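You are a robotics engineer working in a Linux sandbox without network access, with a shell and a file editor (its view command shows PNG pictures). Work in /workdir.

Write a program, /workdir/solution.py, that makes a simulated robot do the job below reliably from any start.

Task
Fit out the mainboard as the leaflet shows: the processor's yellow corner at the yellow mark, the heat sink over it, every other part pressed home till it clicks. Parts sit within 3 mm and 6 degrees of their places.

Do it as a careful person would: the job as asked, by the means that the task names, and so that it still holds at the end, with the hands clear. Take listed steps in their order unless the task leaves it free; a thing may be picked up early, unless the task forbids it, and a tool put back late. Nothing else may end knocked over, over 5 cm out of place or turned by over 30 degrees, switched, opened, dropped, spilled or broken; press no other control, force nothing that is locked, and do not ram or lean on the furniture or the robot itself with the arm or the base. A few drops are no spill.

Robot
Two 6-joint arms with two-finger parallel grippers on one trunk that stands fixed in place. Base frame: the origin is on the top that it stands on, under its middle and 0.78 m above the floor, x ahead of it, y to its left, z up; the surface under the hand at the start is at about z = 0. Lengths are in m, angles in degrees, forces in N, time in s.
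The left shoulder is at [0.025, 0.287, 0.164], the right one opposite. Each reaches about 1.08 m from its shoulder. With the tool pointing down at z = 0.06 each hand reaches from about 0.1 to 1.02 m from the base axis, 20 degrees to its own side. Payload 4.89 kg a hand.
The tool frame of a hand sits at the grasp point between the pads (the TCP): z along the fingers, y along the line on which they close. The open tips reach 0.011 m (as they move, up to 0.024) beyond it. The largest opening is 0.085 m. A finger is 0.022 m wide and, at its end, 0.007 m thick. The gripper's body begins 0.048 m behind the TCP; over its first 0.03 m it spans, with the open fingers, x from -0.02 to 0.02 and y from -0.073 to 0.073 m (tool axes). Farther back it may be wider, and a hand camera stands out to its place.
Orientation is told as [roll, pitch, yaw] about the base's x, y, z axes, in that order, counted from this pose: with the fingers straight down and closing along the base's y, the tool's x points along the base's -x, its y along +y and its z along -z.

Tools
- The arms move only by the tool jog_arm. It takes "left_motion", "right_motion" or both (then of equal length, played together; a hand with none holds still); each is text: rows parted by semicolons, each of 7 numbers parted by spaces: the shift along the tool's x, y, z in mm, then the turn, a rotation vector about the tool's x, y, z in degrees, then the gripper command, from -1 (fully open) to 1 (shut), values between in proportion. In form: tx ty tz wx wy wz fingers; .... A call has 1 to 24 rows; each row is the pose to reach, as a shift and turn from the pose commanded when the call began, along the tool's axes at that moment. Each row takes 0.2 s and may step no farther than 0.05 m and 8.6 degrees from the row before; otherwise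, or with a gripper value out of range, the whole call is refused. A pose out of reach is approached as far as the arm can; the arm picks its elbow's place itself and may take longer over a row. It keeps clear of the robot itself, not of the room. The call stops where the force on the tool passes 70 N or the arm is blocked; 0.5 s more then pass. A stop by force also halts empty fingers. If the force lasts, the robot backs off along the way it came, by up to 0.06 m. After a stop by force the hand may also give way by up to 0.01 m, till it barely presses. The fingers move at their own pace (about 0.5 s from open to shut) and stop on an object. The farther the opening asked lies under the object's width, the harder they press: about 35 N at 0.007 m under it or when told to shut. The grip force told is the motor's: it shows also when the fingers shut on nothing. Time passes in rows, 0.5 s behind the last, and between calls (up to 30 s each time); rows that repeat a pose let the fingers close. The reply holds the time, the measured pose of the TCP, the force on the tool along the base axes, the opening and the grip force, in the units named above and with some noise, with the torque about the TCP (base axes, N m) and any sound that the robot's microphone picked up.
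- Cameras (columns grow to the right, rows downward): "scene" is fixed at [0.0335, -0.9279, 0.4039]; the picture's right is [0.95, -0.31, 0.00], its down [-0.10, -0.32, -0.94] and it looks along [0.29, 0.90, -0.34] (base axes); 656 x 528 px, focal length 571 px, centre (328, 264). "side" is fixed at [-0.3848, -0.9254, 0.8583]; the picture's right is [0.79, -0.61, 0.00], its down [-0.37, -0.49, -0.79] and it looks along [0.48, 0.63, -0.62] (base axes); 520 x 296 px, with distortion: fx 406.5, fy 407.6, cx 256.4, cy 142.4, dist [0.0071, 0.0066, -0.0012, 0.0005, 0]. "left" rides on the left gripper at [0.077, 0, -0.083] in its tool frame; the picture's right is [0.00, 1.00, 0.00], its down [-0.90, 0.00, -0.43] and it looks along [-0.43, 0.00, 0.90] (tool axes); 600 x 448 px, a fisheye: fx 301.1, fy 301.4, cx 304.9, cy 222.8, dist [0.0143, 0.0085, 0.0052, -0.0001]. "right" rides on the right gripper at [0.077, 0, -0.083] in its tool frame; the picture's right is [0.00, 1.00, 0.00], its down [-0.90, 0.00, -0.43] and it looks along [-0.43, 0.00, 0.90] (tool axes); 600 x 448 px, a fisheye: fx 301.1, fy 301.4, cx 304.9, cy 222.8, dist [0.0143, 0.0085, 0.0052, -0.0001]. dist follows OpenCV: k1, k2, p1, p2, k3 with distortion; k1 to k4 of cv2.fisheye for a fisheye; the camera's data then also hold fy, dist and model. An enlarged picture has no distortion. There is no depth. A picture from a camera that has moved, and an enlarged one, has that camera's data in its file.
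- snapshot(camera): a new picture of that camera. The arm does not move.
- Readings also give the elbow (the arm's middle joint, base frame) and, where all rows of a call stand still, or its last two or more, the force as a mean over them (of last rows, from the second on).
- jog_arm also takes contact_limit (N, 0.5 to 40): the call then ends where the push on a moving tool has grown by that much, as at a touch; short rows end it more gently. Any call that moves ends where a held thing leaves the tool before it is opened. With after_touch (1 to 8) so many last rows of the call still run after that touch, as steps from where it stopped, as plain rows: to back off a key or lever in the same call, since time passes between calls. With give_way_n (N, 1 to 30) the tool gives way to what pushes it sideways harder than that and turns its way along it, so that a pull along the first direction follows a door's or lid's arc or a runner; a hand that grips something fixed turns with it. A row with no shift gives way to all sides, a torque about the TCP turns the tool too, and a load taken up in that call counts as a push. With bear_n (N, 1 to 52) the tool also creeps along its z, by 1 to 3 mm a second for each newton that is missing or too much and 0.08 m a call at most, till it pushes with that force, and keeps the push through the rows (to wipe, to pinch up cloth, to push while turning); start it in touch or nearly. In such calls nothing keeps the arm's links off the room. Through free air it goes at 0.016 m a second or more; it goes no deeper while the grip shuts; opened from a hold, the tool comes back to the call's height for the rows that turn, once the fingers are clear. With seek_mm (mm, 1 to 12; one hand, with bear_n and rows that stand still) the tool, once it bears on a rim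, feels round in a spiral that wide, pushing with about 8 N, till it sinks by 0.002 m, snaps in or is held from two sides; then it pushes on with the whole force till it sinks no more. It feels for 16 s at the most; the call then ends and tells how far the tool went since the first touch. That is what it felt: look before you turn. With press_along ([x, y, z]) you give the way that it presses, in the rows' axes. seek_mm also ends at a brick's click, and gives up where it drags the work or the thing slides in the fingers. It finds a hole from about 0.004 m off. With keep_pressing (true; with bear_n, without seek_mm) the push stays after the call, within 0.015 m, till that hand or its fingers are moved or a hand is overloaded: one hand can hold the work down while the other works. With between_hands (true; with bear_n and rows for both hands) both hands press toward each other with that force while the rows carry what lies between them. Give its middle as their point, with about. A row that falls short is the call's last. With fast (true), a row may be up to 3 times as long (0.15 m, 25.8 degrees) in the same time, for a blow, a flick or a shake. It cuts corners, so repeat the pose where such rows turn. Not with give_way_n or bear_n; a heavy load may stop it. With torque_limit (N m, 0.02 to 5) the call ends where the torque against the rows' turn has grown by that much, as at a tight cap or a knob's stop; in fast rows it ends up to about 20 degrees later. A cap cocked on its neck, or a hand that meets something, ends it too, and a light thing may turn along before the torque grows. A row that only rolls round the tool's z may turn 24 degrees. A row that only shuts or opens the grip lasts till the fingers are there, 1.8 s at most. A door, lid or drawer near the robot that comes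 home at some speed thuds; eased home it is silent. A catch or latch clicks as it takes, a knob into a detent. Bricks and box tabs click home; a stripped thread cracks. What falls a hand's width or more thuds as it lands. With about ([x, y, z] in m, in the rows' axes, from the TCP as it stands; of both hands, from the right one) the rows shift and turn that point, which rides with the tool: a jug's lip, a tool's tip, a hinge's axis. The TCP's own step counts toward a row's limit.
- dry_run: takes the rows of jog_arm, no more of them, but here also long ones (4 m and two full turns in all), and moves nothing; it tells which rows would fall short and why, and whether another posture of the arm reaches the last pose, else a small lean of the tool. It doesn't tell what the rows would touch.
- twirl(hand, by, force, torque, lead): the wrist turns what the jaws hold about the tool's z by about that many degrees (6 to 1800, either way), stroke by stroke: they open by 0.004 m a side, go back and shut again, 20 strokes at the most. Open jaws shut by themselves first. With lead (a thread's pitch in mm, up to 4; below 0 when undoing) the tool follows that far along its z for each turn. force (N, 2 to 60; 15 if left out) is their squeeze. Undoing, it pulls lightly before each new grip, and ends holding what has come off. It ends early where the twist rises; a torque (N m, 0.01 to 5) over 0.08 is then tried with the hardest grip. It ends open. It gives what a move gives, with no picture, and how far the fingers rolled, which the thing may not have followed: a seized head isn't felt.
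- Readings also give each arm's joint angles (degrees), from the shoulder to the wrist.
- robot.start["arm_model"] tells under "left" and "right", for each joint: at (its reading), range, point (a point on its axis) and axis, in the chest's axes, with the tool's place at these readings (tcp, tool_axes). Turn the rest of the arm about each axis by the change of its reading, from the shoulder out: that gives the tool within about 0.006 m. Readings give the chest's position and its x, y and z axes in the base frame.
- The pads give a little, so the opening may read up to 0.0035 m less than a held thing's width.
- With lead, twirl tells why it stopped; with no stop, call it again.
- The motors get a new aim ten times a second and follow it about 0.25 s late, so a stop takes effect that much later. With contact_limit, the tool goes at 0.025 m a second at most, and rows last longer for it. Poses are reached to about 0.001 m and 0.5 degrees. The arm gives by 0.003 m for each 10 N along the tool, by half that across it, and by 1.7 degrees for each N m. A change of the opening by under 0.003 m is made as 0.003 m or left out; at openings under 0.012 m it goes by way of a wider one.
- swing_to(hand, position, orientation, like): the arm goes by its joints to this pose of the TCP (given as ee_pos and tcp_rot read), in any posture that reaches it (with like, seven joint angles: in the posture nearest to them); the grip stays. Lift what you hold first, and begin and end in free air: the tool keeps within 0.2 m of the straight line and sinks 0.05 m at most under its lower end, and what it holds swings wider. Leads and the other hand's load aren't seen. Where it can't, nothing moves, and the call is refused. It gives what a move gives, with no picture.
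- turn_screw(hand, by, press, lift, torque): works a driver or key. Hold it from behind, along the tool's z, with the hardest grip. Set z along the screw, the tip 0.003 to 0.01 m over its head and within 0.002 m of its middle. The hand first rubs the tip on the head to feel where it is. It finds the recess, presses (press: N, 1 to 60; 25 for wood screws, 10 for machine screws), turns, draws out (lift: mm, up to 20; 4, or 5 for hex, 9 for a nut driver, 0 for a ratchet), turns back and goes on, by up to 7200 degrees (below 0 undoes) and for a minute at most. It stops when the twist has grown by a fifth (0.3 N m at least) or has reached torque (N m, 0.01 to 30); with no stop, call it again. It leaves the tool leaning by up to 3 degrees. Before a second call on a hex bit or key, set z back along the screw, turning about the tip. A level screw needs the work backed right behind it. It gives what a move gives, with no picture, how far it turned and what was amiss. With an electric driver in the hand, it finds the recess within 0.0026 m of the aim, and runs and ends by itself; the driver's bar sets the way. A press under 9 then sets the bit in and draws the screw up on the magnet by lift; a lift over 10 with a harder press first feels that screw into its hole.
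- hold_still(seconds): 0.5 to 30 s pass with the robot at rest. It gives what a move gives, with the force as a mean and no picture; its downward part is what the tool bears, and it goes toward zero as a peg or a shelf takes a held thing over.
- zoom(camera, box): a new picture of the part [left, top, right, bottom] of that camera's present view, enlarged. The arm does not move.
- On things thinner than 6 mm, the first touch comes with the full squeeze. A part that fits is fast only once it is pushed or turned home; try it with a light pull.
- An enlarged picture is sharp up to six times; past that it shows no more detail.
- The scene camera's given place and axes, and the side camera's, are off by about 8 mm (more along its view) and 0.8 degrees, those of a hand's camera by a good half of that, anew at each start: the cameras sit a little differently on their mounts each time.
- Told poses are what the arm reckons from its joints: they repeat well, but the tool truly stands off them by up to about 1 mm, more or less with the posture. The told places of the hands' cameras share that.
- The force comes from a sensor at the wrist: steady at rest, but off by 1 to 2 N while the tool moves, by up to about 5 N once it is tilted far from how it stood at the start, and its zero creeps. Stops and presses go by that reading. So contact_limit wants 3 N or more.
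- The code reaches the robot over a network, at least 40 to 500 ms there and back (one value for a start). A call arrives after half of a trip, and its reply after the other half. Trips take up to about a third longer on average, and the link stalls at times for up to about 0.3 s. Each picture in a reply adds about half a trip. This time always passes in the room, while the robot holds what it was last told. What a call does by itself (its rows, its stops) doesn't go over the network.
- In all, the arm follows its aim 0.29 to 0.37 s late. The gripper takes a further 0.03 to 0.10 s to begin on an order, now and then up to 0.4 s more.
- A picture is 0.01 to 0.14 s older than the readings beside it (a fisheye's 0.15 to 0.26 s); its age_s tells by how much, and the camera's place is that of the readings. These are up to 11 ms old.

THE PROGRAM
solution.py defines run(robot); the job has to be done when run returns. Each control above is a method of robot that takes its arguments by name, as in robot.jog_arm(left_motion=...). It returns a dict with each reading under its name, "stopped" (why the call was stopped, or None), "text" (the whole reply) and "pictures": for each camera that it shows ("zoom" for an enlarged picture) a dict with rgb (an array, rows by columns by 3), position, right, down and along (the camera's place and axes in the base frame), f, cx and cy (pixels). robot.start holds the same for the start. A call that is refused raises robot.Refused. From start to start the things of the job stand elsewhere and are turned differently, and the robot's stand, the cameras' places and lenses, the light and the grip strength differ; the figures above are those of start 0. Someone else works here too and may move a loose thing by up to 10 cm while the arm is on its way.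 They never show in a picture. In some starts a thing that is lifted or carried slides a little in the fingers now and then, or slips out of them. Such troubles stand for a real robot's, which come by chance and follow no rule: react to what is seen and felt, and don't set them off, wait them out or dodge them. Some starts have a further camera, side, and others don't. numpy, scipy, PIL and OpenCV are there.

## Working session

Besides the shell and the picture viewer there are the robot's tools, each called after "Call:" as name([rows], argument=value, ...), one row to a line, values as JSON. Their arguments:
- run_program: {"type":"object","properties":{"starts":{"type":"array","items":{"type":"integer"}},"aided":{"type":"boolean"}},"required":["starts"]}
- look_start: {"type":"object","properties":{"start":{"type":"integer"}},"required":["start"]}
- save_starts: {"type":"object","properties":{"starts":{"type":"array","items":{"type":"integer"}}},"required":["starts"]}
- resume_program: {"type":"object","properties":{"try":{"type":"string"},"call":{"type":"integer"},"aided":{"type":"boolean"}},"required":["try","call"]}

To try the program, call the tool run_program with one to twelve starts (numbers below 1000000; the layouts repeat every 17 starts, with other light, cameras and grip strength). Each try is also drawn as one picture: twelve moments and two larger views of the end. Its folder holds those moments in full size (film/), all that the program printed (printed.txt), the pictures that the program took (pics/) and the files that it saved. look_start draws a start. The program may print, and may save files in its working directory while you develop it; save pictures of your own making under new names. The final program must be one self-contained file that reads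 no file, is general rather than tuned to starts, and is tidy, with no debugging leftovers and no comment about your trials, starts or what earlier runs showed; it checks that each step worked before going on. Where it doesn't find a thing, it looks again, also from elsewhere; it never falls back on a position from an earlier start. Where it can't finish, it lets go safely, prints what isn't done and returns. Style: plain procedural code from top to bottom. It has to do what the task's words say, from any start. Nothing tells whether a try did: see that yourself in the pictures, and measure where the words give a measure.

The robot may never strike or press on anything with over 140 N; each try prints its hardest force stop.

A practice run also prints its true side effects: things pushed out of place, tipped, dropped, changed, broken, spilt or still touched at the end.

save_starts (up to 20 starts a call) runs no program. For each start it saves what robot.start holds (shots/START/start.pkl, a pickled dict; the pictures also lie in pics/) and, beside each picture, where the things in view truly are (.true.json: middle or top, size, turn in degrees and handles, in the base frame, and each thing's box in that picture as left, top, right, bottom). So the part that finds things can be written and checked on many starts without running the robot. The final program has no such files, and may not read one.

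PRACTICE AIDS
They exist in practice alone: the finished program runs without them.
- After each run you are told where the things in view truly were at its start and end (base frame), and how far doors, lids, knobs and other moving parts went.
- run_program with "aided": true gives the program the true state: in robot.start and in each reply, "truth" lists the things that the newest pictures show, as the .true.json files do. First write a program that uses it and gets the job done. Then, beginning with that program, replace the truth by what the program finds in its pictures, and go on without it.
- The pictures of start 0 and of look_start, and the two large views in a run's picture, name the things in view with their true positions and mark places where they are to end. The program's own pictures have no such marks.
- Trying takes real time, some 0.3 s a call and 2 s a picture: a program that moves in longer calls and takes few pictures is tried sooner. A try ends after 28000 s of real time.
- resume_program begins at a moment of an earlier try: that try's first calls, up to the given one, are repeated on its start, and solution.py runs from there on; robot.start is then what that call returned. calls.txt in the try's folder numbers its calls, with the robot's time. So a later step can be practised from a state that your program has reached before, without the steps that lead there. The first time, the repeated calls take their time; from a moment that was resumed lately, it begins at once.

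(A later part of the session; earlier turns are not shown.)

```bash
cd /workdir; cat src/c_arm.py src/e_move.py
```

```text
# ---------------------------------------------------------------- solids, to keep things clear of each other
# A solid is a box, rounded out by a radius, in one row: middle, three axes, half sizes, radius.


def solid(x0, x1, y0, y1, z0, z1, radius=0.0):
    low, high = np.array([x0, y0, z0], float), np.array([x1, y1, z1], float)
    return np.r_[(low + high) / 2, np.eye(3).ravel(), np.abs(high - low) / 2, radius]


def post(x, y, length, width, top, foot=0.0):
    return solid(x - length / 2, x + length / 2, y - width / 2, y + width / 2, foot, top)


def rod(a, b, radius):
    axes = frame(a, np.array([0.6, 0.7, 0.4]), b - a)[:3, :3].T
    return np.r_[(a + b) / 2, axes.ravel(), 0, 0, np.linalg.norm(b - a) / 2, radius]


def carried(pose, solids):
    solids = np.array(solids, float).reshape(-1, 16)
    solids[:, :3] = apply(pose, solids[:, :3])
    solids[:, 3:12] = (solids[:, 3:12].reshape(-1, 3, 3) @ pose[:3, :3].T).reshape(-1, 9)
    return solids


def grown(solids, by):
    return solids + by * np.eye(16)[15]


def extents(solids):
    """How far each solid reaches from its middle along x, y and z."""
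    return np.einsum("nij,ni->nj", np.abs(solids[:, 3:12].reshape(-1, 3, 3)), solids[:, 12:15]) + solids[:, 15:]


def gap(first, second, enough=30.0):
    """The least distance between two sets of solids (rather too small than too large), up to enough."""
    apart = second[None, :, :3] - first[:, None, :3]
    i, j = np.nonzero((np.abs(apart) - extents(first)[:, None] - extents(second)[None] < enough).all(axis=2))
    if len(i) == 0:
        return enough
    a, b, apart = first[i], second[j], apart[i, j]
    axes_a, axes_b = a[:, 3:12].reshape(-1, 3, 3), b[:, 3:12].reshape(-1, 3, 3)
    own = np.concatenate([axes_a, axes_b], axis=1)
    lines = np.concatenate([own, np.cross(axes_a[:, :, None], axes_b[:, None]).reshape(-1, 9, 3), apart[:, None],
                            apart[:, None] - own * (own @ apart[:, :, None])], axis=1)
    lines = unit(lines + 1e-7)
    widths = np.abs(lines @ own.transpose(0, 2, 1)) @ np.c_[a[:, 12:15], b[:, 12:15]][:, :, None]
    spaces = (np.abs(lines @ apart[:, :, None]) - widths)[:, :, 0].max(axis=1) - a[:, 15] - b[:, 15]
    return min(enough, spaces.min())


def behind(solids, points, eye):
    """Which of these points the solids hide from the eye."""
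    if len(solids) == 0 or len(points) == 0:
        return np.zeros(len(points), bool)
    sight = rod(eye, points.mean(axis=0), np.linalg.norm(points - points.mean(axis=0), axis=1).max())
    nearest = np.clip((solids[:, :3] - sight[:3]) @ sight[9:12], -sight[14], sight[14])[:, None] * sight[9:12] + sight[:3]
    solids = solids[np.linalg.norm(solids[:, :3] - nearest, axis=1) < np.linalg.norm(solids[:, 12:], axis=1) * 1.5 + sight[15]]
    axes, half = solids[:, 3:12].reshape(-1, 3, 3), np.maximum(solids[:, 12:15] + 0.85 * solids[:, 15:] - 0.4, 0)
    origin = np.einsum("nij,nj->ni", axes, eye - solids[:, :3])
    way = ((points - eye) @ axes.reshape(-1, 3).T).reshape(len(points), -1, 3) + 1e-9
    middle, spread = -origin / way, half / np.abs(way)
    enter, leave = (middle - spread).max(axis=2), (middle + spread).min(axis=2)
    return ((enter < leave) & (enter > 0) & (enter < 1)).any(axis=1)


# ---------------------------------------------------------------- the arms

HANDS = ("right", "left")
OTHER = dict(left="right", right="left")
MIRROR = dict(right=np.eye(4), left=np.diag([1.0, -1, 1, 1]))
SHOULDER = np.array([60.0, -420, 164])  # of the right arm; the left one is its mirror image
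UPPER_ARM, FOREARM, WRIST_OFFSET, WRIST, TOOL_LENGTH = 426.2, 392.0, 134.0, 100.0, 242.1
JOINT_RANGE = np.array([[-165, 165], [-90, 107], [12, 158], [-60, 265], [22, 158], [-173, 173]])
DOWN = turn(EY, 180)
WIDEST = 85.0


def joints_for(hand, tool):
    """The joint angles for this pose of the tool, or None where it is out of reach."""
    tool = MIRROR[hand] @ tool
    x, z = tool[:3, 0], tool[:3, 2]
    wrist = tool[:3, 3] - TOOL_LENGTH * z - SHOULDER
    radius = np.hypot(wrist[0], wrist[1])
    if radius < WRIST_OFFSET + 25:
        return None
    q1 = np.arctan2(wrist[1], wrist[0]) - np.arcsin(WRIST_OFFSET / radius)
    out, side = np.array([np.cos(q1), np.sin(q1), 0]), np.array([-np.sin(q1), np.cos(q1), 0])
    back = unit(np.cross(side, z))
    ahead, up = (wrist + WRIST * back) @ out, (wrist + WRIST * back)[2]
    bend = (ahead ** 2 + up ** 2 - UPPER_ARM ** 2 - FOREARM ** 2) / (2 * UPPER_ARM * FOREARM)
    if abs(bend) > 1:
        return None
    q3 = np.arccos(bend)
    q2 = np.arctan2(ahead, up) - np.arctan2(FOREARM * np.sin(q3), UPPER_ARM + FOREARM * bend)
    q = np.degrees([q1, q2, q3, q2 + q3 + np.arctan2(-back[2], -back @ out), np.arccos(np.clip(side @ z, -1, 1)),
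                    np.arctan2(np.cross(back, x) @ z, back @ x)])
    q[0] = wrapped(q[0])
    return q if (q > JOINT_RANGE[:, 0]).all() and (q < JOINT_RANGE[:, 1]).all() else None


def arm_at(hand, q):
    """The tool's pose at these joint angles, and the links as solids, from the shoulder outward."""
    q1, q2, q3, q4, q5, q6 = np.radians(q)
    out, side = np.array([np.cos(q1), np.sin(q1), 0]), np.array([-np.sin(q1), np.cos(q1), 0])
    elbow = SHOULDER + UPPER_ARM * (np.sin(q2) * out + np.cos(q2) * EZ)
    joint = elbow + FOREARM * (np.sin(q2 + q3) * out + np.cos(q2 + q3) * EZ)
    back = -np.cos(q4 - q2 - q3) * out - np.sin(q4 - q2 - q3) * EZ
    wrist = joint + WRIST_OFFSET * side - WRIST * back
    z = np.cos(q5) * side + np.sin(q5) * np.cross(back, side)
    x = np.cos(q6) * back + np.sin(q6) * np.cross(z, back)
    flip = np.diag(MIRROR[hand])[:3]
    links = [(SHOULDER, SHOULDER + 160 * side, 62), (SHOULDER + 138 * side, elbow + 138 * side, 52),
             (elbow, elbow + 160 * side, 62), (elbow, joint, 45),
             (joint - 15 * side, joint + WRIST_OFFSET * side, 44), (wrist + 125 * back, wrist, 44),
             (wrist - 25 * z, wrist + 70 * z, 44)]
    return (frame(flip * (wrist + TOOL_LENGTH * z), flip * x, flip * z),
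            np.array([rod(flip * a, flip * b, radius) for a, b, radius in links]))


def tip_ahead(opening):
    """How far the finger tips reach beyond the TCP."""
    return np.sqrt(57.15 ** 2 - (opening / 2 - 6) ** 2) - 33.15


@cache
def finger_solids(narrow, wide):
    """The room that the fingers take, in the tool's frame, while they go from one opening to the other."""
    inner, outer, tip, root = narrow / 2, wide / 2, tip_ahead(narrow), tip_ahead(wide) - 37
    solids = []
    for side in (-1, 1):
        solids += [solid(-half, half, side * inner, side * (outer + thick), back, front) for half, thick, back, front in
                   ((11, 6.5, root, tip), (7.3, 13, root, tip - 5), (17, 31, root - 20, tip - 37))]
        joint, knuckle = np.array([0, side * (outer + 24), root - 10]), np.array([0, side * (52 + wide / 7), -64 - wide / 4])
        solids += [*carried(frame(joint, EX, knuckle - joint), solid(-17, 17, -10, 10, 0, np.linalg.norm(knuckle - joint) + 9))]
    return np.array(solids)


HAND_BODY = np.array([solid(-21, 21, -46, 46, -92, -48), solid(-30, 30, -34, 34, -135, -85, 10),
                      solid(-56, -35, -25, 25, -120, -82), solid(38, 92, -20, 20, -122, -84, 4)])
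FOOT = np.array([rod(SHOULDER * [1, s, 0], SHOULDER * [1, s, z], radius)
                 for s in (-1, 1) for z, radius in ((0.05, 78), (1.1, 63))])

OWN_ROOM = 10.0  # how far the robot keeps from itself, at the least

# ---------------------------------------------------------------- talking to the robot

now = dict(clicks=0)  # the robot, its newest reply, the hand at work, and how many clicks have been heard
commanded = {}  # by hand: the pose last commanded, and how many readings bear it out
opening_asked = dict(left=WIDEST, right=WIDEST)
held = dict(left=None, right=None)  # a thing's name, and its pose in the tool's frame


def tool_of(hand):
    pose = shift(*np.array(now["reply"][hand + "_ee_pos"]) * 1000)
    pose[:3, :3] = Rotation.from_euler("xyz", now["reply"][hand + "_tcp_rot"], degrees=True).as_matrix()
    return pose @ DOWN


def joints_of(hand):
    return np.delete(np.array(now["reply"][hand + "_joint angles"], float), 2)


def opening_of(hand):
    return now["reply"][hand + "_width"] * 1000


def call(control, **arguments):
    """Uses one of the robot's controls, and counts the clicks that it hears."""
    reply = getattr(now["robot"], control)(**arguments)
    now["clicks"] += any(text.startswith("heard") and "snap" in text for text in reply["text"].splitlines())
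    return reply


def rows_text(hand, poses):
    """The rows for these poses. Their turns run on past half a circle without a jump."""
    rows, last = [], np.zeros(3)
    for pose in poses:
        step = to_step(inverse(aim_of(hand)) @ pose)
        last = min((step[3:], step[3:] - 360 * unit(step[3:])), key=lambda turned: np.linalg.norm(turned - last))
        rows.append([*step[:3], *last, np.clip(1 - 2 * opening_asked[hand] / WIDEST, -1, 1)])
    return {hand + "_motion": "; ".join(" ".join(f"{number:.3f}" for number in row) for row in rows)}


def robot_agrees(hand, poses):
    """Asks the robot whether it would follow this path to its end."""
    some = [poses[n] for n in np.unique(np.linspace(0, len(poses) - 1, 24).round().astype(int))]
    try:
        return "fall short" not in call("dry_run", **rows_text(hand, some))["text"]
    except now["robot"].Refused:
        return True


def jog(hand, poses, opening=None, **options):
    """Leads the tool through these poses, a row each. Gives why it was stopped, or None.

    Rows count from the commanded pose. That isn't told, so it is reckoned along and drawn toward the readings.
    """
    if opening is not None:
        opening_asked[hand] = opening
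    while poses:
        aim, readings = commanded.get(hand, (tool_of(hand), 1))
        steps = [to_step(inverse(aim) @ pose) for pose in poses[:24]]
        steps = steps[:next((n for n, step in enumerate(steps) if np.linalg.norm(step[3:]) > 160), 24)]
        now["reply"] = call("jog_arm", **rows_text(hand, poses[:len(steps)]), **options)
        aim = poses[len(steps) - 1]
        miss = to_step(inverse(aim) @ tool_of(hand))
        if now["reply"]["stopped"] or "bear_n" in options or np.abs(miss).max() > 2:
            commanded[hand] = tool_of(hand), 1
        elif np.abs(steps).max() > 1:
            commanded[hand] = between(aim, tool_of(hand), 1 / (readings + 1)), min(readings + 1, 4)
        if now["reply"]["stopped"] or np.linalg.norm(miss[:3]) > 6 or np.linalg.norm(miss[3:]) > 3:
            return now["reply"]["stopped"] or "fell short"
        poses = poses[len(steps):]
    return None


def aim_of(hand):
    return commanded.get(hand, (tool_of(hand), 1))[0]


def between(start, goal, share):
    return start @ from_step(to_step(inverse(start) @ goal) * share)


def line(start, goal, stride=40.0):
    step = to_step(inverse(start) @ goal)
    count = int(max(np.linalg.norm(step[:3]) / stride, np.linalg.norm(step[3:]) / 7)) + 1
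    return [between(start, goal, (n + 1) / count) for n in range(count)]


def slide(hand, goal, stride=20.0, **options):
    return jog(hand, line(aim_of(hand), goal, stride), **options)


def set_fingers(hand, opening):
    return jog(hand, [aim_of(hand)], opening)


# ---------------------------------------------------------------- getting about

LOW_THINGS = np.array([solid(-150, 1200, -1500, 1200, -50, 30)])  # where things may lie that haven't been seen
ASIDE, BEHIND = np.array([-60, -18, 95, 77, 90]), np.array([-162, 5, 65, 70, 90])  # postures of a waiting arm


def arm_room(hand, tool, around):
    """By how much the arm keeps clear of these solids, of itself and of its joints' ends; below 0 where it doesn't."""
    q = joints_for(hand, tool)
    if q is None:
        return -99.0
    links, body = arm_at(hand, q)[1], carried(tool, HAND_BODY)
    outer = np.vstack([body, carried(tool, finger_solids(WIDEST, WIDEST)), links[4:]])
    return min(gap(body, around) - 5, gap(links[2:], around) - 12, gap(body, links[3:5]) - 5,
               gap(outer, np.vstack([links[:2], FOOT])) - OWN_ROOM, 2 * np.abs(q[:, None] - JOINT_RANGE).min() - 8)


def working_end(hand):
    """The fingers and what they hold, as solids in the tool's frame."""
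    fingers = finger_solids(*sorted((opening_of(hand), max(opening_of(hand), opening_asked[hand]))))
    if held[hand]:
        return np.vstack([fingers, carried(held[hand][1], KINDS[things[held[hand][0]]["kind"]]["solids"])])
    return fingers


def sweep(hand, start, goal, straight):
    """Poses from start to goal along which the joints turn evenly: on a straight line, or round the arm's base."""
    first, last = joints_for(hand, start), joints_for(hand, goal)
    if first is None or last is None:
        return None
    base = apply(MIRROR[hand], SHOULDER)
    a, b = start[:3, 3] - base, goal[:3, 3] - base
    poses = []
    for share in np.linspace(0, 1, 61):
        pose = arm_at(hand, first + share * (last - first))[0]
        way = a + share * (b - a)
        if not straight:
            way[:2] = (pose[:3, 3] - base)[:2]
        pose[:3, 3] = base + way
        poses.append(pose)
    return poses


def paced(poses, stride):
    """Rows along this path that start and end gently."""
    steps = [to_step(inverse(a) @ b) for a, b in zip(poses, poses[1:])]
    run = np.cumsum([0] + [max(np.linalg.norm(s[:3]) / stride, np.linalg.norm(s[3:]) / 7.5) + 1e-9 for s in steps])
    marks = np.linspace(0, run[-1], int(run[-1]) + 2)[1:-1] if run[-1] < 2 else np.linspace(0.5, run[-1] - 0.5, int(run[-1]) + 1)
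    places = np.interp(marks, run, np.arange(len(poses)))
    return [between(poses[int(n)], poses[int(n) + 1], n % 1) for n in places] + [poses[-1]]


def path_is_clear(hand, poses, around):
    """The working end may begin and end close to things, but has to keep well clear of them on the way."""
    end = working_end(hand)
    own = np.vstack([around, LOW_THINGS])
    at_ends = [gap(carried(pose, end), own) for pose in (poses[0], poses[-1])]
    least = min(0.0, *(arm_room(hand, pose, around) - 0.5 for pose in (poses[0], poses[-1])))
    joints = [joints_for(hand, pose) for pose in poses]
    if any(q is None for q in joints) or np.abs(np.diff(joints, axis=0)).max() > 25:
        return False
    for pose, q in zip(poses, joints):
        if arm_room(hand, pose, around) < least:
            return False
        need = min(12, *(room - 0.5 + 0.3 * np.linalg.norm((pose - at)[:2, 3])
                         for room, at in zip(at_ends, (poses[0], poses[-1]))))
        if gap(carried(pose, end), np.vstack([own, arm_at(hand, q)[1][:2]])) < need:
            return False
    return True


def leg(hand, start, goal, around, before=()):
    """Rows that follow those before from one pose up, across and down to another, as low as is safe; else None."""
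    for height in (0, 70, 100, 140, 190, 260, 340, 420):
        if height == 0 or height > min(start[2, 3], goal[2, 3]):
            up, over = (shift(z=max(0, height - pose[2, 3])) @ pose for pose in (start, goal))
            for straight in (True, False):
                across = sweep(hand, up, over, straight)
                poses = [start, *line(start, up), *across[1:-1], over, *line(over, goal)] if across else None
                if poses and path_is_clear(hand, [start] + paced(poses, 15), around):
                    rows = [*before, *paced(poses, 30 if held[hand] else 45)]
                    if robot_agrees(hand, rows):
                        return rows
    return None


def route(hand, goal):
    """Rows that lead the tool to the goal, if need be by way of a posture with the arm drawn in."""
    other = arm_solids(OTHER[hand], joints_of(OTHER[hand]), working_end(OTHER[hand]))
    start, around = aim_of(hand), np.vstack([standing_about(), grown(other, OWN_ROOM)])
    if arm_room(hand, goal, around) < -3:
        return None
    rows, last = leg(hand, start, goal, around), joints_for(hand, goal)
    for swing, wrist in ((10, last[5]), (last[0], last[5]), (-30, joints_of(hand)[5]), (35, 0)):
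        if rows is None:
            via = arm_at(hand, [swing, -18, 103, 85, 90, wrist])[0]
            first = leg(hand, start, via, around)
            rows = first and leg(hand, via, goal, around, first)
    return rows


def is_across(hand, pose):
    """Whether this is well on the other arm's side."""
    return (MIRROR[hand] @ pose)[1, 3] > 200


def is_parked(hand, posture):
    return np.abs(joints_of(hand)[:5] - posture).max() < 6


def park(hand, posture):
    """Swings an arm out of the other one's way."""
    if not (held[hand] or is_parked(hand, BEHIND) or is_parked(hand, posture)):
        jog(hand, route(hand, arm_at(hand, [*posture, np.clip(joints_of(hand)[5], -90, 90)])[0]) or [])


def travel(hand, goal, onward=()):
    """Takes the tool through free air to a goal from which it can go on to these poses. Gives why it didn't, or None."""
    if now.get("hand") != hand or is_across(hand, goal):
        park(OTHER[hand], BEHIND if is_across(hand, goal) else ASIDE)
        now["hand"] = hand
    for _ in range(2):
        rows = route(hand, goal)
        if rows and (not onward or robot_agrees(hand, [*rows, *onward])):
            return jog(hand, rows)
        if is_parked(OTHER[hand], BEHIND):
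            break
        park(OTHER[hand], BEHIND)
    return "no way there"


def all_round(hand, but=()):
    """All that this hand has to keep clear of, when the other arm is as far out of its way as it gets."""
    return np.vstack([standing_about(but), grown(arm_at(OTHER[hand], [*BEHIND, 0])[1], OWN_ROOM)])
```

```bash
cd /workdir; cat t15.py; cat q10.py; cat lib.py | head -60; ls; ls runs 2>/dev/null | tail -20
```

```text
exec(open('lib.py').read()); VERB=False
def load(f):
    v=loadv(f)[0]; things.clear(); things.update(v['things']); held.update(v['held']); gains.update(v['gains']); return with_covers(v,v['name'])
def slid(marks,v,before):
    pads=v['tool']@shift(z=15)
    starts=[shift(z=-down)@pads@shift(aside)@turn(EY,swing)@inverse(pads)@before for down,aside in ((0,0),(3,0),(6,0),(0,2.5),(0,-2.5)) for swing in (0,7,-7,16,-16)[:3 if aside else 5]]
    fits=[fit_edges(marks,s,[v],(1.5,0.3,2,1,4,1),axes=pads) for s in starts]
    b=max(fits,key=lambda f:f[1]); return fits[0],b,pads
if __name__=='__main__':
  ims=[]
  for r,ts in (('022_start5/061',['022_start5/056','022_start5/066']),('022_start5/046',['022_start5/044','022_start5/048','022_start5/050']),('022_start5/073',['022_start5/075','022_start5/077']),('018_start1/116',['018_start1/125','018_start1/137','018_start1/149']),('018_start8/192',['018_start8/194']),('018_start1/165',['018_start1/168'])):
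    v=load(f'runs/{r}_hand*.pkl'); name=v['name']; marks=edges_on(KINDS[NAMES[name]]['shape'],things[name]['pose'],v); ims.append(overlay(v,[(marks,things[name]['pose'])]))
    for t in ts:
        w=load(f'runs/{t}_hand*.pkl'); before=things[w['name']]['pose']; t0=time.time(); z,b,pads=slid(marks,w,before)
        print(r,t,len(marks['points']),'zero %.2f'%z[1],P(inverse(pads)@z[0]@inverse(before)@pads).round(1),'best %.2f'%b[1],P(inverse(pads)@b[0]@inverse(before)@pads).round(1),'%.1fs'%(time.time()-t0))
  sheet(ims,3,size=500)
exec(open('lib.py').read()); VERB=False
def load(f):
    v=loadv(f)[0]; things.clear(); things.update(v['things']); held.update(v['held']); gains.update(v['gains']); v['name']=held[v['hand']][0]; return with_covers(v,v['name'])
ims=[]
for run,n in [a.split(':') for a in sys.argv[1:]]:
    fs=sorted(glob.glob(f'runs/{run}/*_ref.pkl')); r=[f for f in fs if int(os.path.basename(f)[:3])<int(n)][-1]
    v=load(r); name=v['name']; sh=KINDS[NAMES[name]]['shape']; T=things[name]['pose']; marks=edges_on(sh,T,v)
    c=project(v,apply(T,sh['corners'])); lo=np.maximum(c.min(0)-20,0).astype(int)*3; hi=(c.max(0)+20).astype(int)*3
    crop=lambda im: im[lo[1]:hi[1],lo[0]:hi[0]]
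    ims+=[crop(overlay(v,[],3)),crop(overlay(v,[(marks,T)],3))]
    w=load(f'runs/{run}/{n}_hand*.pkl'); ims+=[crop(overlay(w,[],3)),crop(overlay(w,[(marks,things[name]['pose'])],3))]
sheet(ims,2,size=800)
import glob,os,sys,json
for f in sorted(glob.glob('/workdir/src/*.py')): exec(compile(open(f).read(),f,'exec'))
exec(open('/workdir/dbg.py').read())
def DEBUG(*a):
    if VERB: print(*a)
VERB=True
def loadv(pat,M=None):
    vs=[]
    for f in sorted(glob.glob(pat)):
        v=pickle.load(open(f,'rb')); v['file']=f
        if 'jpg' in v: v['rgb']=np.ascontiguousarray(cv2.imdecode(v.pop('jpg'),1)[:,:,::-1])
        v['told']=v['tool']@CAMERA
        if M is not None: v['pose']=v['tool']@M[v['hand']]
        vs.append(v)
    return vs
def sheet(ims,cols,out='/workdir/v/t.png',size=None):
    if size: ims=[cv2.resize(i,None,fx=size/max(i.shape),fy=size/max(i.shape),interpolation=cv2.INTER_AREA) for i in ims]
    H=max(i.shape[0] for i in ims); W=max(i.shape[1] for i in ims)
    ims=[np.pad(i,((0,H-i.shape[0]+2),(0,W-i.shape[1]+2),(0,0))) for i in ims]
    while len(ims)%cols: ims.append(np.zeros_like(ims[0]))
    cv2.imwrite(out,np.vstack([np.hstack(ims[i:i+cols]) for i in range(0,len(ims),cols)]))
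def fit_params(gen,par,views,reaches=(2,1.5,1,.7,.5,.4),spacing=0.7,pervw=0.0):
    """gen(**par)-> list of pieces in the base frame"""
    names=list(par); x=np.array([par[k] for k in names],float); x0=x.copy(); I=np.eye(4)
    for reach in reaches:
        sh=make_shape(gen(**dict(zip(names,x))),spacing); seen=[]
        for k,v in enumerate(views):
            ch=visible_edges(sh,I,v)
            if len(ch)>3: seen.append((ch,*match_edges(sh,I,v,ch,reach),np.tile(v['pose'][:3,3],(len(ch),1))))
        ch,N,cl,E=(np.concatenate(c) for c in zip(*seen))
        def res(x):
            V=np.vstack(gen(**dict(zip(names,x)))); e=sh['ends'][ch]; P=V[e[:,0]]+sh['share'][ch]*(V[e[:,1]]-V[e[:,0]])
            return np.r_[np.sum(N*(P-E),1)*np.sqrt(cl),(x-x0)*0.03]
        x=least_squares(res,x,loss='cauchy',f_scale=0.25*reach,max_nfev=8,bounds=(x0-50,x0+50)).x
    r=res(x)[:len(ch)]
    print({k:round(float(v),2) for k,v in zip(names,x)},'score %.2f'%np.mean(cl*np.exp(-(r/.35)**2)))
    return make_shape(gen(**dict(zip(names,x))),1.0)
def placed(pieces,x,y,z=0,yaw=0,T=None):
    M=shift(x,y,z)@turn(EZ,yaw)@(np.eye(4) if T is None else T); return [apply(M,p) for p in pieces]
def load_survey(s,run="013"):
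    M=pickle.load(open(f'runs/{run}_start{s}/mount.pk','rb'))
    vs=loadv(f'runs/{run}_start{s}/sur_*.pkl',M)
    for v in vs: v['covers']=np.vstack([v['arms'],carried(v['tool'],finger_solids(v['opening'],v['opening']))])
    return vs
def mosaic(vs,low,high,z,pitch,how='median'):
    g=level_grid(low,high,z,pitch); out=[]
    for v in vs:
        px=project(v,g); ok=in_picture(v,px); ok&=sample(cmask(v),px/6)<.01
        im=sample(v['rgb'],px).astype('f4'); im[~ok]=np.nan; out.append(im)
    return np.nan_to_num(np.nanmedian(out,axis=0)).astype('u1')
def cmask(v):
    px=level_grid((0,0),(600,600),0,6)[...,:2].reshape(-1,2); eye=v['pose'][:3,3]; r=rays(v,px); r=r*(eye[2]/np.maximum(-r[:,2:],.2))
    return behind(v['covers'],eye+r,eye).reshape(100,100).astype('f4')
def truth(s):
    out=[]
    for f in glob.glob(f'/workdir/shots/{s%17}/pics/*.true.json'):
        for t in json.load(open(f))['things']:
            if not any(t['name']==u['name'] and np.linalg.norm(np.subtract(t['centre'],u['centre']))<.004 for u in out): out.append(t)
    return out
def whynot(name):
__pycache__
a1.py
a2.py
a3.py
a4.py
ba.py
bak
base.py
cache.pk
cal_left_1.npy
cal_right_1.npy
cl.sh
dbg.py
dev.py
e1.py
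e2.py
e3.py
e4.py
e5.py
e6.py
ed.py
grid.py
lib.py
m1.py
m2.py
m3.py
meas.py
mk.sh
mkcache.py
mock.py
mont.py
noroute.pk
p1.py
par.sh
pics
probe2.pk
probe3.pk
q1.py
q10.py
q2.py
q3.py
q4.py
q5.py
q6.py
q7.py
q8.py
q9.py
runs
s1.py
shots
show.sh
solution.py
src
start0
sumlog.py
sweep.py
t1.py
t10.py
t11.py
t12.py
t13.py
t14.py
t15.py
t2.py
t3.py
t4.py
t5.py
t6.py
t7.py
t8.py
t9.py
v
x1.py
x2.py
x_common.py
xcache.py
xdrop.py
020_start0
020_start1
020_start2
020_start7
021_start3
021_start4
021_start5
021_start6
022_start3
022_start4
022_start5
022_start6
023_start12
023_start13
023_start14
023_start5
024_start12
024_start13
024_start14
024_start15
```

```bash
cd /workdir; grep -h -A1 "note slid" runs/023_*/log.txt runs/024_*/log.txt | grep -v '^--' | paste - - | sed 's/note slid//; s/moved.*score/score/' | cut -c1-210 | awk '{print}' | head -120
```

```text
[48]  [ 0.  -0.  -0.   0.  -0.1 -0. ] 0.88 1401	[48] 004_hand_processor score 0.65 TRUE- [-0.6 -0.2  0.9] tilt 2 before TRUE- [-0.6 -0.2  0.9] tilt 2
[102]  [ 0.1  0.   1.  -0.1 -0.   0. ] 0.72 3202	[102] 010_hand_regulator2 score 0.80 TRUE- [ 0.8 -0.1 -0.2] tilt 0 before TRUE- [ 0.5 -0.1 -1.3] tilt 0
[155]  [ 0.4 -0.   2.6 -0.   5.7 -0. ] 0.64 2766	[155] 016_hand_regulator1 score 0.73 TRUE- [-0.3  0.5 -1.2] tilt 3 before TRUE- [-0.3 -2.  -1.9] tilt 3
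[209]  [-0.  -0.  -0.   0.  -0.1 -0. ] 0.88 1622	[209] 020_hand_regulator1 score 0.69 TRUE- [-0.6  0.3  0.1] tilt 0 before TRUE- [-0.6  0.5  0.3] tilt 0
[274]  [-0.1  0.  -0.  -0.   0.  -0. ] 0.75 3809	[274] 026_hand_chipset score 0.78 TRUE- [0.2 0.8 0. ] tilt 0 before TRUE- [ 0.2  0.5 -0.2] tilt 0
[312]  [-0.  -0.   0.   0.  -0.1  0. ] 0.74 4002	[312] 030_hand_chipset score 0.85 TRUE- [0.  0.4 0.2] tilt 0 before TRUE- [-0.   0.4 -0. ] tilt 0
[375]  [-0.  -0.  -0.   0.   0.1  0. ] 0.57 1243	[375] 036_hand_beeper score 0.65 TRUE- [ 0.5 -0.1  0.5] tilt 0 before TRUE- [ 0.5 -0.1  0.4] tilt 0
[413]  [-0. -0.  0.  0.  0. -0.] 0.77 930	[413] 041_hand_beeper score 0.69 TRUE- [0.2 0.1 0.2] tilt 0 before TRUE- [0.2 0.4 0. ] tilt 0
[478]  [ 0.   0.  -0.   0.  -0.1 -0. ] 0.85 867	[478] 047_hand_coincell score 0.58 TRUE- [-0.4 -0.4  1.2] tilt 0 before TRUE- [-0.5 -0.4  1. ] tilt 0
[541]  [ 0.   0.  -0.1  0.  -0.1 -0.1] 0.68 284	[541] 054_hand_stick1 score 0.48 TRUE- [-0.2 -0.  -0.6] tilt 0 before TRUE- [-0.3 -0.  -0.3] tilt 0
[862]  [ 0.  -0.  -0.1 -0.   0.   0.2] 0.69 252	[862] 081_hand_stick3 score 0.46 TRUE- [-1.   0.1 -0.5] tilt 0 before TRUE- [-1.1  0.1 -0.4] tilt 0
[946]  [-0.1 -0.   0.1 -0.   0.1  0. ] 0.71 1084	[946] 087_hand_stick2 score 0.59 TRUE- [-1.1 -0.5  0.8] tilt 47 before TRUE- [-1.4 -0.9  0.5] tilt 47
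[974]  [ 0.  0.  0. -0.  0. -0.] 0.48 391	[974] 090_hand_stick2 score 0.58 TRUE- [-0.9 -0.  -0.1] tilt 0 before TRUE- [-1.  0.  0.] tilt 0
[1009]  [ 0.1 -0.  -0.1 -0.   0.1 -0. ] 0.7 272	[1009] 095_hand_stick2 score 0.48 TRUE- [-0.6 -0.3  0.5] tilt 0 before TRUE- [-0.9 -0.3  0.4] tilt 0
[1058]  [ 0.2  0.  -0.2  0.   0.3 -0. ] 0.69 260	[1058] 101_hand_stick4 score 0.51 TRUE- [-1.1 -0.2  0.2] tilt 0 before TRUE- [-1.4 -0.2  0.6] tilt 0
[1121]  [ 0.1  0.  -0.1 -0.  -0.  -0. ] 0.73 1792	[1121] 108_hand_round score 0.54 TRUE- [ 0.8 -0.4  0.5] tilt 0 before TRUE- [ 0.7 -0.6  0.3] tilt 0
[1170]  [-0. -0.  0.  0.  0. -0.] 0.77 900	[1170] 114_hand_pin1 score 0.55 TRUE- [ 0.1  0.  -0.2] tilt 0 before TRUE- [ 0.1 -0.  -0.3] tilt 0
[1209]  [ 0.  -0.   0.1 -0.  -0.1  0. ] 0.68 947	[1209] 119_hand_pin1 score 0.59 TRUE- [0.5 0.  0.9] tilt 0 before TRUE- [ 0.3 -0.1  0.6] tilt 0
[1275]  [ 0.  -0.  -0.   0.   0.1  0. ] 0.78 692	[1275] 125_hand_pin2 score 0.34 TRUE- [ 1.4  1.6 -0.5] tilt 0 before TRUE- [ 1.6  1.8 -0.5] tilt 0
[1323]  [ 0.1  0.  -0.1  0.  -0.1  0. ] 0.64 960	[1323] 130_hand_pin2 score 0.74 TRUE- [0.4 0.6 0.7] tilt 1 before TRUE- [0.4 0.6 0.9] tilt 1
[1376]  [-0.  -0.   0.   0.  -0.1 -0.1] 0.67 1575	[1376] 136_hand_pin3 score 0.74 TRUE- [ 0.5 -0.7  0.3] tilt 90 before TRUE- [ 0.5 -0.7  0.4] tilt 90
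[1416]  [-0.   0.   0.  -0.   0.1 -0. ] 0.7 1018	[1416] 140_hand_pin3 score 0.63 TRUE- [0.9 0.7 0.2] tilt 0 before TRUE- [1.2 0.9 0.1] tilt 0
[1453]  [ 0.   0.  -0.1 -0.   0.1 -0. ] 0.68 934	[1453] 145_hand_pin3 score 0.58 TRUE- [0.  0.6 0.9] tilt 1 before TRUE- [-0.1  0.6  0.8] tilt 1
[1512]  [-0.  -0.  -0.   0.   0.   0.1] 0.71 942	[1512] 151_hand_pin4 score 0.55 TRUE- [0.7 0.2 0.2] tilt 0 before TRUE- [ 0.9 -0.1  0.1] tilt 0
[1549]  [ 0.   0.   0.   0.  -0.1 -0. ] 0.68 1085	[1549] 156_hand_pin4 score 0.69 TRUE- [0.3 0.3 0.2] tilt 0 before TRUE- [0.3 0.3 0.2] tilt 0
[1644]  [ 0. -0. -0. -0. -0.  0.] 0.64 2759	[1644] 170_hand_fan score 0.66 TRUE- [0.7 0.7 0.2] tilt 0 before TRUE- [ 0.7  0.8 -0.1] tilt 0
[1704]  [-0.1  0.  -0.1  0.  -0.2  0. ] 0.69 813	[1704] 176_hand_yellowcard score 0.67
[1753]  [-0.7  0.  -0.1 -0.3  2.6 -0.2] 0.64 324	[1753] 180_hand_yellowcard score 0.63
[1826]  [-2.8  0.   2.7 -0.5 -0.3  0.6] 0.39 125	[1826] 187_hand_bluecard score 0.34
[225]  [ 0.  -0.  -0.   0.  -0.1  0. ] 0.89 1449	[225] 026_hand_processor score 0.66 TRUE- [-0.4 -0.3  0.1] tilt 1 before TRUE- [-0.4 -0.3 -0.1] tilt 1
[273]  [ 0.3 -0.   0.9 -0.1  2.2  0. ] 0.68 2343	[273] 032_hand_regulator1 score 0.79 TRUE- [ 0.1  0.3 -0.9] tilt 3 before TRUE- [ 0.1  1.  -0.9] tilt 3
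[302]  [-0.  -0.   0.  -0.  -0.1  0. ] 0.85 1711	[302] 036_hand_regulator1 score 0.73 TRUE- [ 0.5 -0.1 -0.3] tilt 0 before TRUE- [ 0.5  0.1 -0.2] tilt 0
[350]  [ 0.   0.  -0.  -0.  -0.2 -0. ] 0.8 3599	[350] 042_hand_regulator2 score 0.81 TRUE- [-0.5 -0.2  0.5] tilt 2 before TRUE- [-0.5 -0.2 -0. ] tilt 2
[383]  [ 0.   0.  -0.1 -0.  -0.2  0. ] 0.87 1666	[383] 046_hand_regulator2 score 0.75 TRUE- [-0.4 -0.  -0.2] tilt 0 before TRUE- [-0.4  0.1 -0.2] tilt 0
[426]  [-0.   0.  -0.1  0.  -0.   0. ] 0.76 4060	[426] 052_hand_chipset score 0.82 TRUE- [-0.2 -0.2 -0.4] tilt 0 before TRUE- [-0.3 -0.2 -0.6] tilt 0
[631]  [-0.  -0.  -0.  -0.   0.1  0. ] 0.76 788	[631] 080_hand_beeper score 0.59 TRUE- [ 0.7 -0.2  0.1] tilt 1 before TRUE- [ 0.7 -0.  -0.3] tilt 1
[660]  [-0. -0.  0. -0. -0.  0.] 0.8 1107	[660] 085_hand_beeper score 0.64 TRUE- [ 0.4 -0.  -0.4] tilt 3 before TRUE- [ 0.5  0.  -0.4] tilt 3
[714]  [-0. -0.  0.  0. -0. -0.] 0.86 838	[714] 091_hand_coincell score 0.71 TRUE- [-0.1 -0.5  0.7] tilt 2 before TRUE- [-0.  -0.8  0.8] tilt 2
[770]  [ 0.1  0.1  9.  -0.1  1.3 -0.1] 0.63 318	[770] 098_hand_stick1 score 0.49 TRUE- [ 1.5 -0.5 -4.1] tilt 2 before TRUE- [ -1.4  -0.4 -12.8] tilt 2
[829]  [ 0.   0.   0.1  0.  -0.2 -0.1] 0.78 333	[829] 104_hand_stick2 score 0.54 TRUE- [-1.6 -0.1  0. ] tilt 1 before TRUE- [-1.6 -0.2 -0. ] tilt 1
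[922]  [0.1 0.  0.  0.  0.  0.1] 0.73 250	[922] 111_hand_stick4 score 0.53 TRUE- [-0.7  0.2  0.4] tilt 0 before TRUE- [-1.   0.3  0.3] tilt 0
[987]  [ 0.1  0.  -0.1  0.  -0.2 -0. ] 0.73 247	[987] 117_hand_stick3 score 0.57 TRUE- [-0.5 -0.3  0.2] tilt 0 before TRUE- [-0.6 -0.3  0.4] tilt 0
[1033]  [ 0.1  0.  -0.1 -0.   0.1  0. ] 0.75 1522	[1033] 124_hand_round score 0.51 TRUE- [ 0.1  0.6 -0.1] tilt 0 before TRUE- [ 0.1  0.6 -0.1] tilt 0
[1137]  [-0.   0.  -0.  -0.  -0.1  0. ] 0.65 1543	[1137] 139_hand_pin1 score 0.67 TRUE- [-0.3 -0.6 -0.6] tilt 90 before TRUE- [-0.5 -0.5 -0.9] tilt 90
[1199]  [-0.  0.  0. -0.  0.  0.] 0.8 710	[1199] 143_hand_pin1 score 0.63 TRUE- [-0.1  0.3  0.2] tilt 0 before TRUE- [-0.6 -0.1  0.1] tilt 0
[1240]  [ 0.1 -0.  -0.2  0.1 -0.2 -0. ] 0.75 725	[1240] 148_hand_pin1 score 0.58 TRUE- [ 0.7  0.  -0.2] tilt 0 before TRUE- [ 0.6 -0.1 -0.1] tilt 0
[1280]  [-0.  -0.   0.  -0.  -0.1  0. ] 0.78 734	[1280] 154_hand_pin2 score 0.60 TRUE- [ 0.2 -0.3  0.1] tilt 1 before TRUE- [ 0.3 -0.3  0. ] tilt 1
[1310]  [ 0.1 -0.  -0.1 -0.  -0.  -0. ] 0.76 1008	[1310] 159_hand_pin2 score 0.67 TRUE- [-0.  -0.1  0.2] tilt 0 before TRUE- [ 0.1 -0.3  0.3] tilt 0
[1353]  [-0.  0. -0. -0.  0. -0.] 0.76 650	[1353] 165_hand_pin3 score 0.59 TRUE- [0.7 0.5 0.4] tilt 1 before TRUE- [1.2 1.4 0.1] tilt 1
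[1384]  [ 0.   0.  -0.1 -0.   0.1  0. ] 0.8 887	[1384] 170_hand_pin3 score 0.61 TRUE- [ 0.5 -0.1  0.3] tilt 0 before TRUE- [ 0.6 -0.3  0.1] tilt 0
[1427]  [ 0.  0. -0.  0. -0.  0.] 0.73 802	[1427] 176_hand_pin4 score 0.53 TRUE- [-0.3  0.5 -1.1] tilt 0 before TRUE- [-0.3  0.5 -1.1] tilt 0
[1458]  [ 0.  -0.   0.1 -0.  -0.   0.1] 0.78 748	[1458] 181_hand_pin4 score 0.64 TRUE- [ 0.2 -0.4  0.5] tilt 1 before TRUE- [ 0.3 -0.6  0.6] tilt 1
[1499]  [-0. -0.  0. -0.  0. -0.] 0.73 2429	[1499] 187_hand_fan score 0.67 TRUE- [-0.3 -0.2  0.5] tilt 0 before TRUE- [-0.4 -0.2  0.4] tilt 0
[1551]  [-0.2  0.  -0.  -0.1  0.3 -0.1] 0.65 294	[1551] 193_hand_yellowcard score 0.75
[1619]  [-6.8  0.   4.3 -0.1  8.4  0.1] 0.44 216	[1619] 200_hand_bluecard score 0.43
[204]  [ 0. -0. -0. -0. -0.  0.] 0.88 1379	[204] 026_hand_processor score 0.68 TRUE- [-0.4 -0.1  0.1] tilt 0 before TRUE- [-0.4  0.1 -0.3] tilt 0
[250]  [ 0.1 -0.  -0.  -0.  -0.1  0. ] 0.81 2945	[250] 032_hand_regulator1 score 0.72 TRUE- [ 0.1  0.1 -0.2] tilt 0 before TRUE- [ 0.2  0.  -0.7] tilt 0
[279]  [-0.  -0.   0.   0.  -0.1  0. ] 0.87 2101	[279] 036_hand_regulator1 score 0.74 TRUE- [0.4 0.1 0.4] tilt 0 before TRUE- [0.4 0.1 0.2] tilt 0
[331]  [-0. -0.  0. -0. -0. -0.] 0.78 2331	[331] 044_hand_regulator2 score 0.76 TRUE- [-0.2  0.6  1. ] tilt 1 before TRUE- [-0.2  0.7  0.9] tilt 1
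[365]  [-0.   0.  -0.  -0.  -0.1 -0. ] 0.84 1580	[365] 048_hand_regulator2 score 0.73 TRUE- [-0.4  0.1  0.8] tilt 0 before TRUE- [-0.4  0.3  0.8] tilt 0
[417]  [-0.  -0.   0.   0.   0.1 -0. ] 0.91 3117	[417] 054_hand_chipset score 0.74 TRUE- [-0.5 -0.3  0.7] tilt 0 before TRUE- [-0.5 -0.4  0.2] tilt 0
[472]  [-0.  -0.   0.1 -0.  -0.1 -0. ] 0.86 597	[472] 060_hand_beeper score 0.64 TRUE- [0.2 0.1 0.3] tilt 90 before TRUE- [0.2 0.1 0.3] tilt 90
[500]  [-0.   0.   0.  -0.  -0.2  0. ] 0.83 583	[500] 064_hand_beeper score 0.70 TRUE- [ 0.1 -0.2 -0.4] tilt 90 before TRUE- [ 0.2 -0.1 -0.6] tilt 90
[532]  [ 0.  0. -0. -0.  0. -0.] 0.78 659	[532] 068_hand_beeper score 0.70 TRUE- [0.1 0.6 0.2] tilt 0 before TRUE- [ 0.1  0.5 -0.1] tilt 0
[560]  [-0.   0.  -0.   0.  -0.1 -0. ] 0.88 726	[560] 073_hand_beeper score 0.62 TRUE- [-0.1  0.2 -0.2] tilt 0 before TRUE- [-0.1  0.  -0.3] tilt 0
[613]  [-0.  -0.   0.   0.   0.3  0. ] 0.76 995	[613] 079_hand_coincell score 0.67 TRUE- [0.3 0.4 0.8] tilt 4 before TRUE- [0.1 0.3 1. ] tilt 4
[664]  [ 0.1 -0.  -0.1 -0.   0.  -0.1] 0.75 290	[664] 086_hand_stick1 score 0.51 TRUE- [-0.7 -0.4  0.2] tilt 0 before TRUE- [-1.  -0.4  0.2] tilt 0
[703]  [ 0.1  0.  -0.2  0.   0.3 -0. ] 0.69 404	[703] 092_hand_stick2 score 0.56 TRUE- [-0.6 -0.4  0.2] tilt 0 before TRUE- [-0.9 -0.4  0.4] tilt 0
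[743]  [ 0.1 -0.  -0.2 -0.   0.2  0. ] 0.66 411	[743] 098_hand_stick3 score 0.55 TRUE- [-0.8  0.4  0.5] tilt 0 before TRUE- [-1.1  0.4  0.6] tilt 0
[780]  [ 0.1  0.  -0.1  0.   0.1 -0.1] 0.71 272	[780] 104_hand_stick4 score 0.50 TRUE- [-0.3  0.  -0.2] tilt 0 before TRUE- [-0.4  0.   0.1] tilt 0
[838]  [ 0.   0.  -0.1  0.   0.1 -0. ] 0.74 1673	[838] 111_hand_round score 0.47 TRUE- [ 0.3 -0.2  0.1] tilt 0 before TRUE- [ 0.3 -0.1  0.4] tilt 0
[876]  [-0.   0.  -0.1 -0.  -0.  -0. ] 0.8 734	[876] 117_hand_pin1 score 0.54 TRUE- [-0.4 -0.3 -0.5] tilt 1 before TRUE- [-0.3 -0.4 -0.5] tilt 1
[904]  [ 0.   0.  -0.1 -0.1  0.1 -0. ] 0.81 915	[904] 122_hand_pin1 score 0.64 TRUE- [ 0.1 -0.   0.2] tilt 0 before TRUE- [-0.  -0.2 -0. ] tilt 0
[959]  [-0.   0.   0.  -0.   0.2 -0. ] 0.82 641	[959] 128_hand_pin2 score 0.59 TRUE- [-0.4 -0.4  0.4] tilt 0 before TRUE- [-0.8 -0.8  0.4] tilt 0
[997]  [ 0.1 -0.  -0.2  0.  -0.1  0. ] 0.73 692	[997] 133_hand_pin2 score 0.66 TRUE- [-0.2 -0.6 -0.1] tilt 0 before TRUE- [-0.3 -0.7 -0.1] tilt 0
[1041]  [ 0.   0.  -0.1 -0.   0.1  0. ] 0.77 662	[1041] 139_hand_pin3 score 0.62 TRUE- [ 0.2 -0.7  0.3] tilt 1 before TRUE- [ 0.4 -0.8  0.3] tilt 1
[1069]  [ 0.   0.  -0.2  0.  -0.   0. ] 0.79 739	[1069] 144_hand_pin3 score 0.63 TRUE- [ 0.4 -0.4  0.4] tilt 0 before TRUE- [ 0.4 -0.4  0.4] tilt 0
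[1118]  [ 0.  -0.   0.   0.1 -0.2 -0. ] 0.74 750	[1118] 150_hand_pin4 score 0.63 TRUE- [-0.2  0.4 -0.2] tilt 0 before TRUE- [-0.3  0.4 -0.7] tilt 0
[1144]  [ 0.   0.  -0.1 -0.  -0.1 -0. ] 0.8 866	[1144] 155_hand_pin4 score 0.61 TRUE- [-0.2 -0.3 -0.2] tilt 1 before TRUE- [-0.2 -0.3 -0.2] tilt 1
[1180]  [ 0.  0. -0. -0. -0.  0.] 0.73 1824	[1180] 161_hand_fan score 0.60 TRUE- [-0.2  0.1 -0. ] tilt 0 before TRUE- [-0.2  0.1 -0.1] tilt 0
[1221]  [-0.1  0.   0.2 -0.1  0.5 -0.2] 0.75 131	[1221] 167_hand_yellowcard score 0.52
[1263]  [-0.5 -0.   0.2 -0.3  0.4 -0.3] 0.71 185	[1263] 171_hand_yellowcard score 0.61
[1327]  [-0.5  0.   0.2 -0.7 -0.2 -0. ] 0.48 129	[1327] 178_hand_bluecard score 0.38
[224]  [ 0.  0. -0. -0.  0. -0.] 0.79 1895	[224] 026_hand_processor score 0.73 TRUE- [0.7 0.3 0.2] tilt 0 before TRUE- [ 0.7  0.3 -0. ] tilt 0
[270]  [-0.  -0.   0.1 -0.   0.2 -0. ] 0.61 3999	[270] 032_hand_regulator1 score 0.80 TRUE- [ 0.9 -0.8  0.4] tilt 0 before TRUE- [ 0.9 -1.   0.4] tilt 0
[303]  [ 0.  -0.  -0.   0.  -0.1 -0. ] 0.66 2260	[303] 036_hand_regulator1 score 0.73 TRUE- [ 0.3 -0.9 -0. ] tilt 0 before TRUE- [ 0.3 -1.  -0.3] tilt 0
[353]  [-0.  -0.   0.   0.   0.2  0. ] 0.63 3116	[353] 042_hand_regulator2 score 0.78 TRUE- [ 0.1 -0.7  0. ] tilt 0 before TRUE- [ 0.  -0.6  0. ] tilt 0
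[386]  [ 0.   0.  -0.1  0.  -0.1 -0. ] 0.7 2183	[386] 046_hand_regulator2 score 0.68 TRUE- [ 0.3  0.1 -0.3] tilt 0 before TRUE- [0.3 0.5 0.2] tilt 0
[434]  [ 0.   0.  -0.  -0.  -0.1  0. ] 0.59 6315	[434] 052_hand_chipset score 0.70 TRUE- [ 0.  -0.5  0.4] tilt 0 before TRUE- [ 0.  -0.5  0.1] tilt 0
[492]  [-0. -0. -0.  0.  0.  0.] 0.46 2321	[492] 058_hand_beeper score 0.67 TRUE- [ 0.7  0.1 -0.3] tilt 0 before TRUE- [ 0.8  0.1 -0.5] tilt 0
[524]  [ 0.  0. -0. -0.  0.  0.] 0.62 1484	[524] 063_hand_beeper score 0.59 TRUE- [ 0.3 -0.2  0.2] tilt 0 before TRUE- [ 0.2 -0.3  0.1] tilt 0
[588]  [-0.  -0.   0.   0.   0.3 -0. ] 0.77 1082	[588] 069_hand_coincell score 0.56 TRUE- [-0.1  0.3  0.1] tilt 2 before TRUE- [-0.3  0.3  0.3] tilt 2
[643]  [ 0.1 -0.  -0.1 -0.   0.1  0. ] 0.65 276	[643] 076_hand_stick1 score 0.41 TRUE- [ 0.7  0.1 -0.3] tilt 0 before TRUE- [ 0.5  0.1 -0.3] tilt 0
[740]  [0.  0.  0.1 0.  0.1 0. ] 0.69 260	[740] 084_hand_stick1 score 0.52 TRUE- [-0.1 -0.1  0.9] tilt 0 before TRUE- [-0.2 -0.1  0.8] tilt 0
[784]  [ 0.1  0.  -0.1  0.   0.5  0.1] 0.63 254	[784] 091_hand_stick2 score 0.47 TRUE- [-0.4  0.2  0. ] tilt 0 before TRUE- [-0.8  0.2  0.1] tilt 0
[827]  [ 0.1  0.  -0.   0.   0.1 -0. ] 0.67 257	[827] 097_hand_stick3 score 0.47 TRUE- [-0.6  0.4 -0.4] tilt 0 before TRUE- [-0.8  0.5 -0.3] tilt 0
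[870]  [ 0.1  0.  -0.  -0.   0.2  0.2] 0.64 259	[870] 104_hand_stick4 score 0.47 TRUE- [-0.8  0.2 -0.8] tilt 0 before TRUE- [-0.9  0.2 -0.3] tilt 0
[932]  [ 0.  -0.  -0.1  0.   0.1 -0. ] 0.65 2080	[932] 111_hand_round score 0.58 TRUE- [-0.2  0.2  0.2] tilt 0 before TRUE- [-0.3  0.2  0.2] tilt 0
[978]  [-0. -0.  0.  0. -0. -0.] 0.66 900	[978] 117_hand_pin1 score 0.56 TRUE- [ 0.9 -0.6 -0.1] tilt 0 before TRUE- [ 1.2 -1.  -0.3] tilt 0
[1010]  [ 0. -0. -0. -0. -0.  0.] 0.59 1180	[1010] 122_hand_pin1 score 0.54 TRUE- [ 0.5 -0.6 -0. ] tilt 0 before TRUE- [ 0.5 -0.5 -0.1] tilt 0
[1055]  [ 0. -0. -0. -0. -0.  0.] 0.49 1893	[1055] 128_hand_pin2 score 0.65 TRUE- [ 0.3 -0.3  0.3] tilt 90 before TRUE- [ 0.4 -0.4  0.4] tilt 90
[1108]  [-0.   0.  -0.1 -0.  -0.1  0. ] 0.48 1614	[1108] 132_hand_pin2 score 0.60 TRUE- [-0.5  0.2 -0.2] tilt 0 before TRUE- [-0.6  0.1 -0.3] tilt 0
[1153]  [ 0.1  0.  -0.1 -0.  -0.  -0. ] 0.58 1150	[1153] 137_hand_pin2 score 0.64 TRUE- [-0.2  0.1  1.1] tilt 0 before TRUE- [-0.4 -0.1  0.9] tilt 0
[1206]  [ 0.  -0.   0.1  0.  -0.  -0. ] 0.74 720	[1206] 143_hand_pin3 score 0.59 TRUE- [ 0.1 -0.8 -0.1] tilt 0 before TRUE- [ 0.3 -1.6 -0.1] tilt 0
[1237]  [ 0. -0. -0.  0.  0. -0.] 0.57 1404	[1237] 148_hand_pin3 score 0.62 TRUE- [ 0.  -0.6  0.2] tilt 0 before TRUE- [ 0.  -0.5  0.3] tilt 0
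[1304]  [-0.  -0.   0.   0.  -0.2 -0. ] 0.52 1444	[1304] 154_hand_pin4 score 0.50 TRUE- [ 0.   0.2 -0.2] tilt 1 before TRUE- [ 0.7  0.6 -0.5] tilt 1
[1350]  [ 0.  -0.  -0.   0.   0.1  0. ] 0.56 1194	[1350] 159_hand_pin4 score 0.51 TRUE- [ 0.3 -0.   0. ] tilt 1 before TRUE- [ 0.4 -0.   0.1] tilt 1
[1395]  [ 0.  0. -0.  0.  0.  0.] 0.6 2708	[1395] 165_hand_fan score 0.61 TRUE- [ 0.5 -0.7  0.3] tilt 0 before TRUE- [ 0.6 -0.7  0.3] tilt 0
[1448]  [-0.2  0.   0.2 -0.2  0.1 -0. ] 0.52 330	[1448] 171_hand_yellowcard score 0.52
[1518]  [-0.3  0.   0.3 -0.2  0.5 -0.5] 0.43 190	[1518] 178_hand_bluecard score 0.47
[241]  [-0.  0.  0. -0.  0.  0.] 0.72 2114	[241] 026_hand_processor score 0.72 TRUE- [-0.1 -0.5  0.1] tilt 0 before TRUE- [-0.2 -0.2 -0. ] tilt 0
[287]  [-0.  0.  0. -0. -0.  0.] 0.55 3012	[287] 032_hand_regulator1 score 0.76 TRUE- [0.4 0.3 0.9] tilt 0 before TRUE- [0.4 0.4 0.8] tilt 0
[346]  [ 0.  -0.  -0.   0.  -0.1  0. ] 0.54 6749	[346] 038_hand_regulator2 score 0.75 TRUE- [-0.6 -0.1  0.1] tilt 90 before TRUE- [-0.7 -0.1  0.2] tilt 90
[386]  [ 0.1 -0.  -0.   0.   0.  -0. ] 0.59 4143	[386] 042_hand_regulator2 score 0.82 TRUE- [ 0.   0.  -0.1] tilt 0 before TRUE- [ 0.  -0.1 -0.4] tilt 0
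[426]  [-0.   0.  -0.1  0.  -0.2 -0. ] 0.49 3552	[426] 046_hand_regulator2 score 0.75 TRUE- [0.6 0.3 0.1] tilt 0 before TRUE- [ 0.6  0.3 -0. ] tilt 0
[500]  [-0.  -0.   0.1 -0.  -0.1 -0. ] 0.61 5166	[500] 052_hand_chipset score 0.74 TRUE- [0.6 0.6 0.7] tilt 0 before TRUE- [0.6 0.6 0.2] tilt 0
[568]  [ 0. -0.  0. -0.  0. -0.] 0.5 2270	[568] 058_hand_beeper score 0.72 TRUE- [-0.1  0.3 -0.5] tilt 0 before TRUE- [-0.1 -0.5 -0.4] tilt 0
[604]  [ 0.  -0.   0.   0.   0.1 -0. ] 0.48 2968	[604] 063_hand_beeper score 0.63 TRUE- [ 0.4  0.3 -0.4] tilt 0 before TRUE- [ 0.2  0.1 -0.6] tilt 0
[669]  [ 0. -0.  0.  0.  0. -0.] 0.72 1133	[669] 069_hand_coincell score 0.58 TRUE- [-0.   0.1 -0.3] tilt 3 before TRUE- [-0.  -0.2 -0.1] tilt 3
[733]  [ 0.1  0.  -0.   0.  -0.  -0.1] 0.63 452	[733] 076_hand_stick1 score 0.60 TRUE- [-0.8  0.2 -0.3] tilt 0 before TRUE- [-1.1  0.2 -0.2] tilt 0
```

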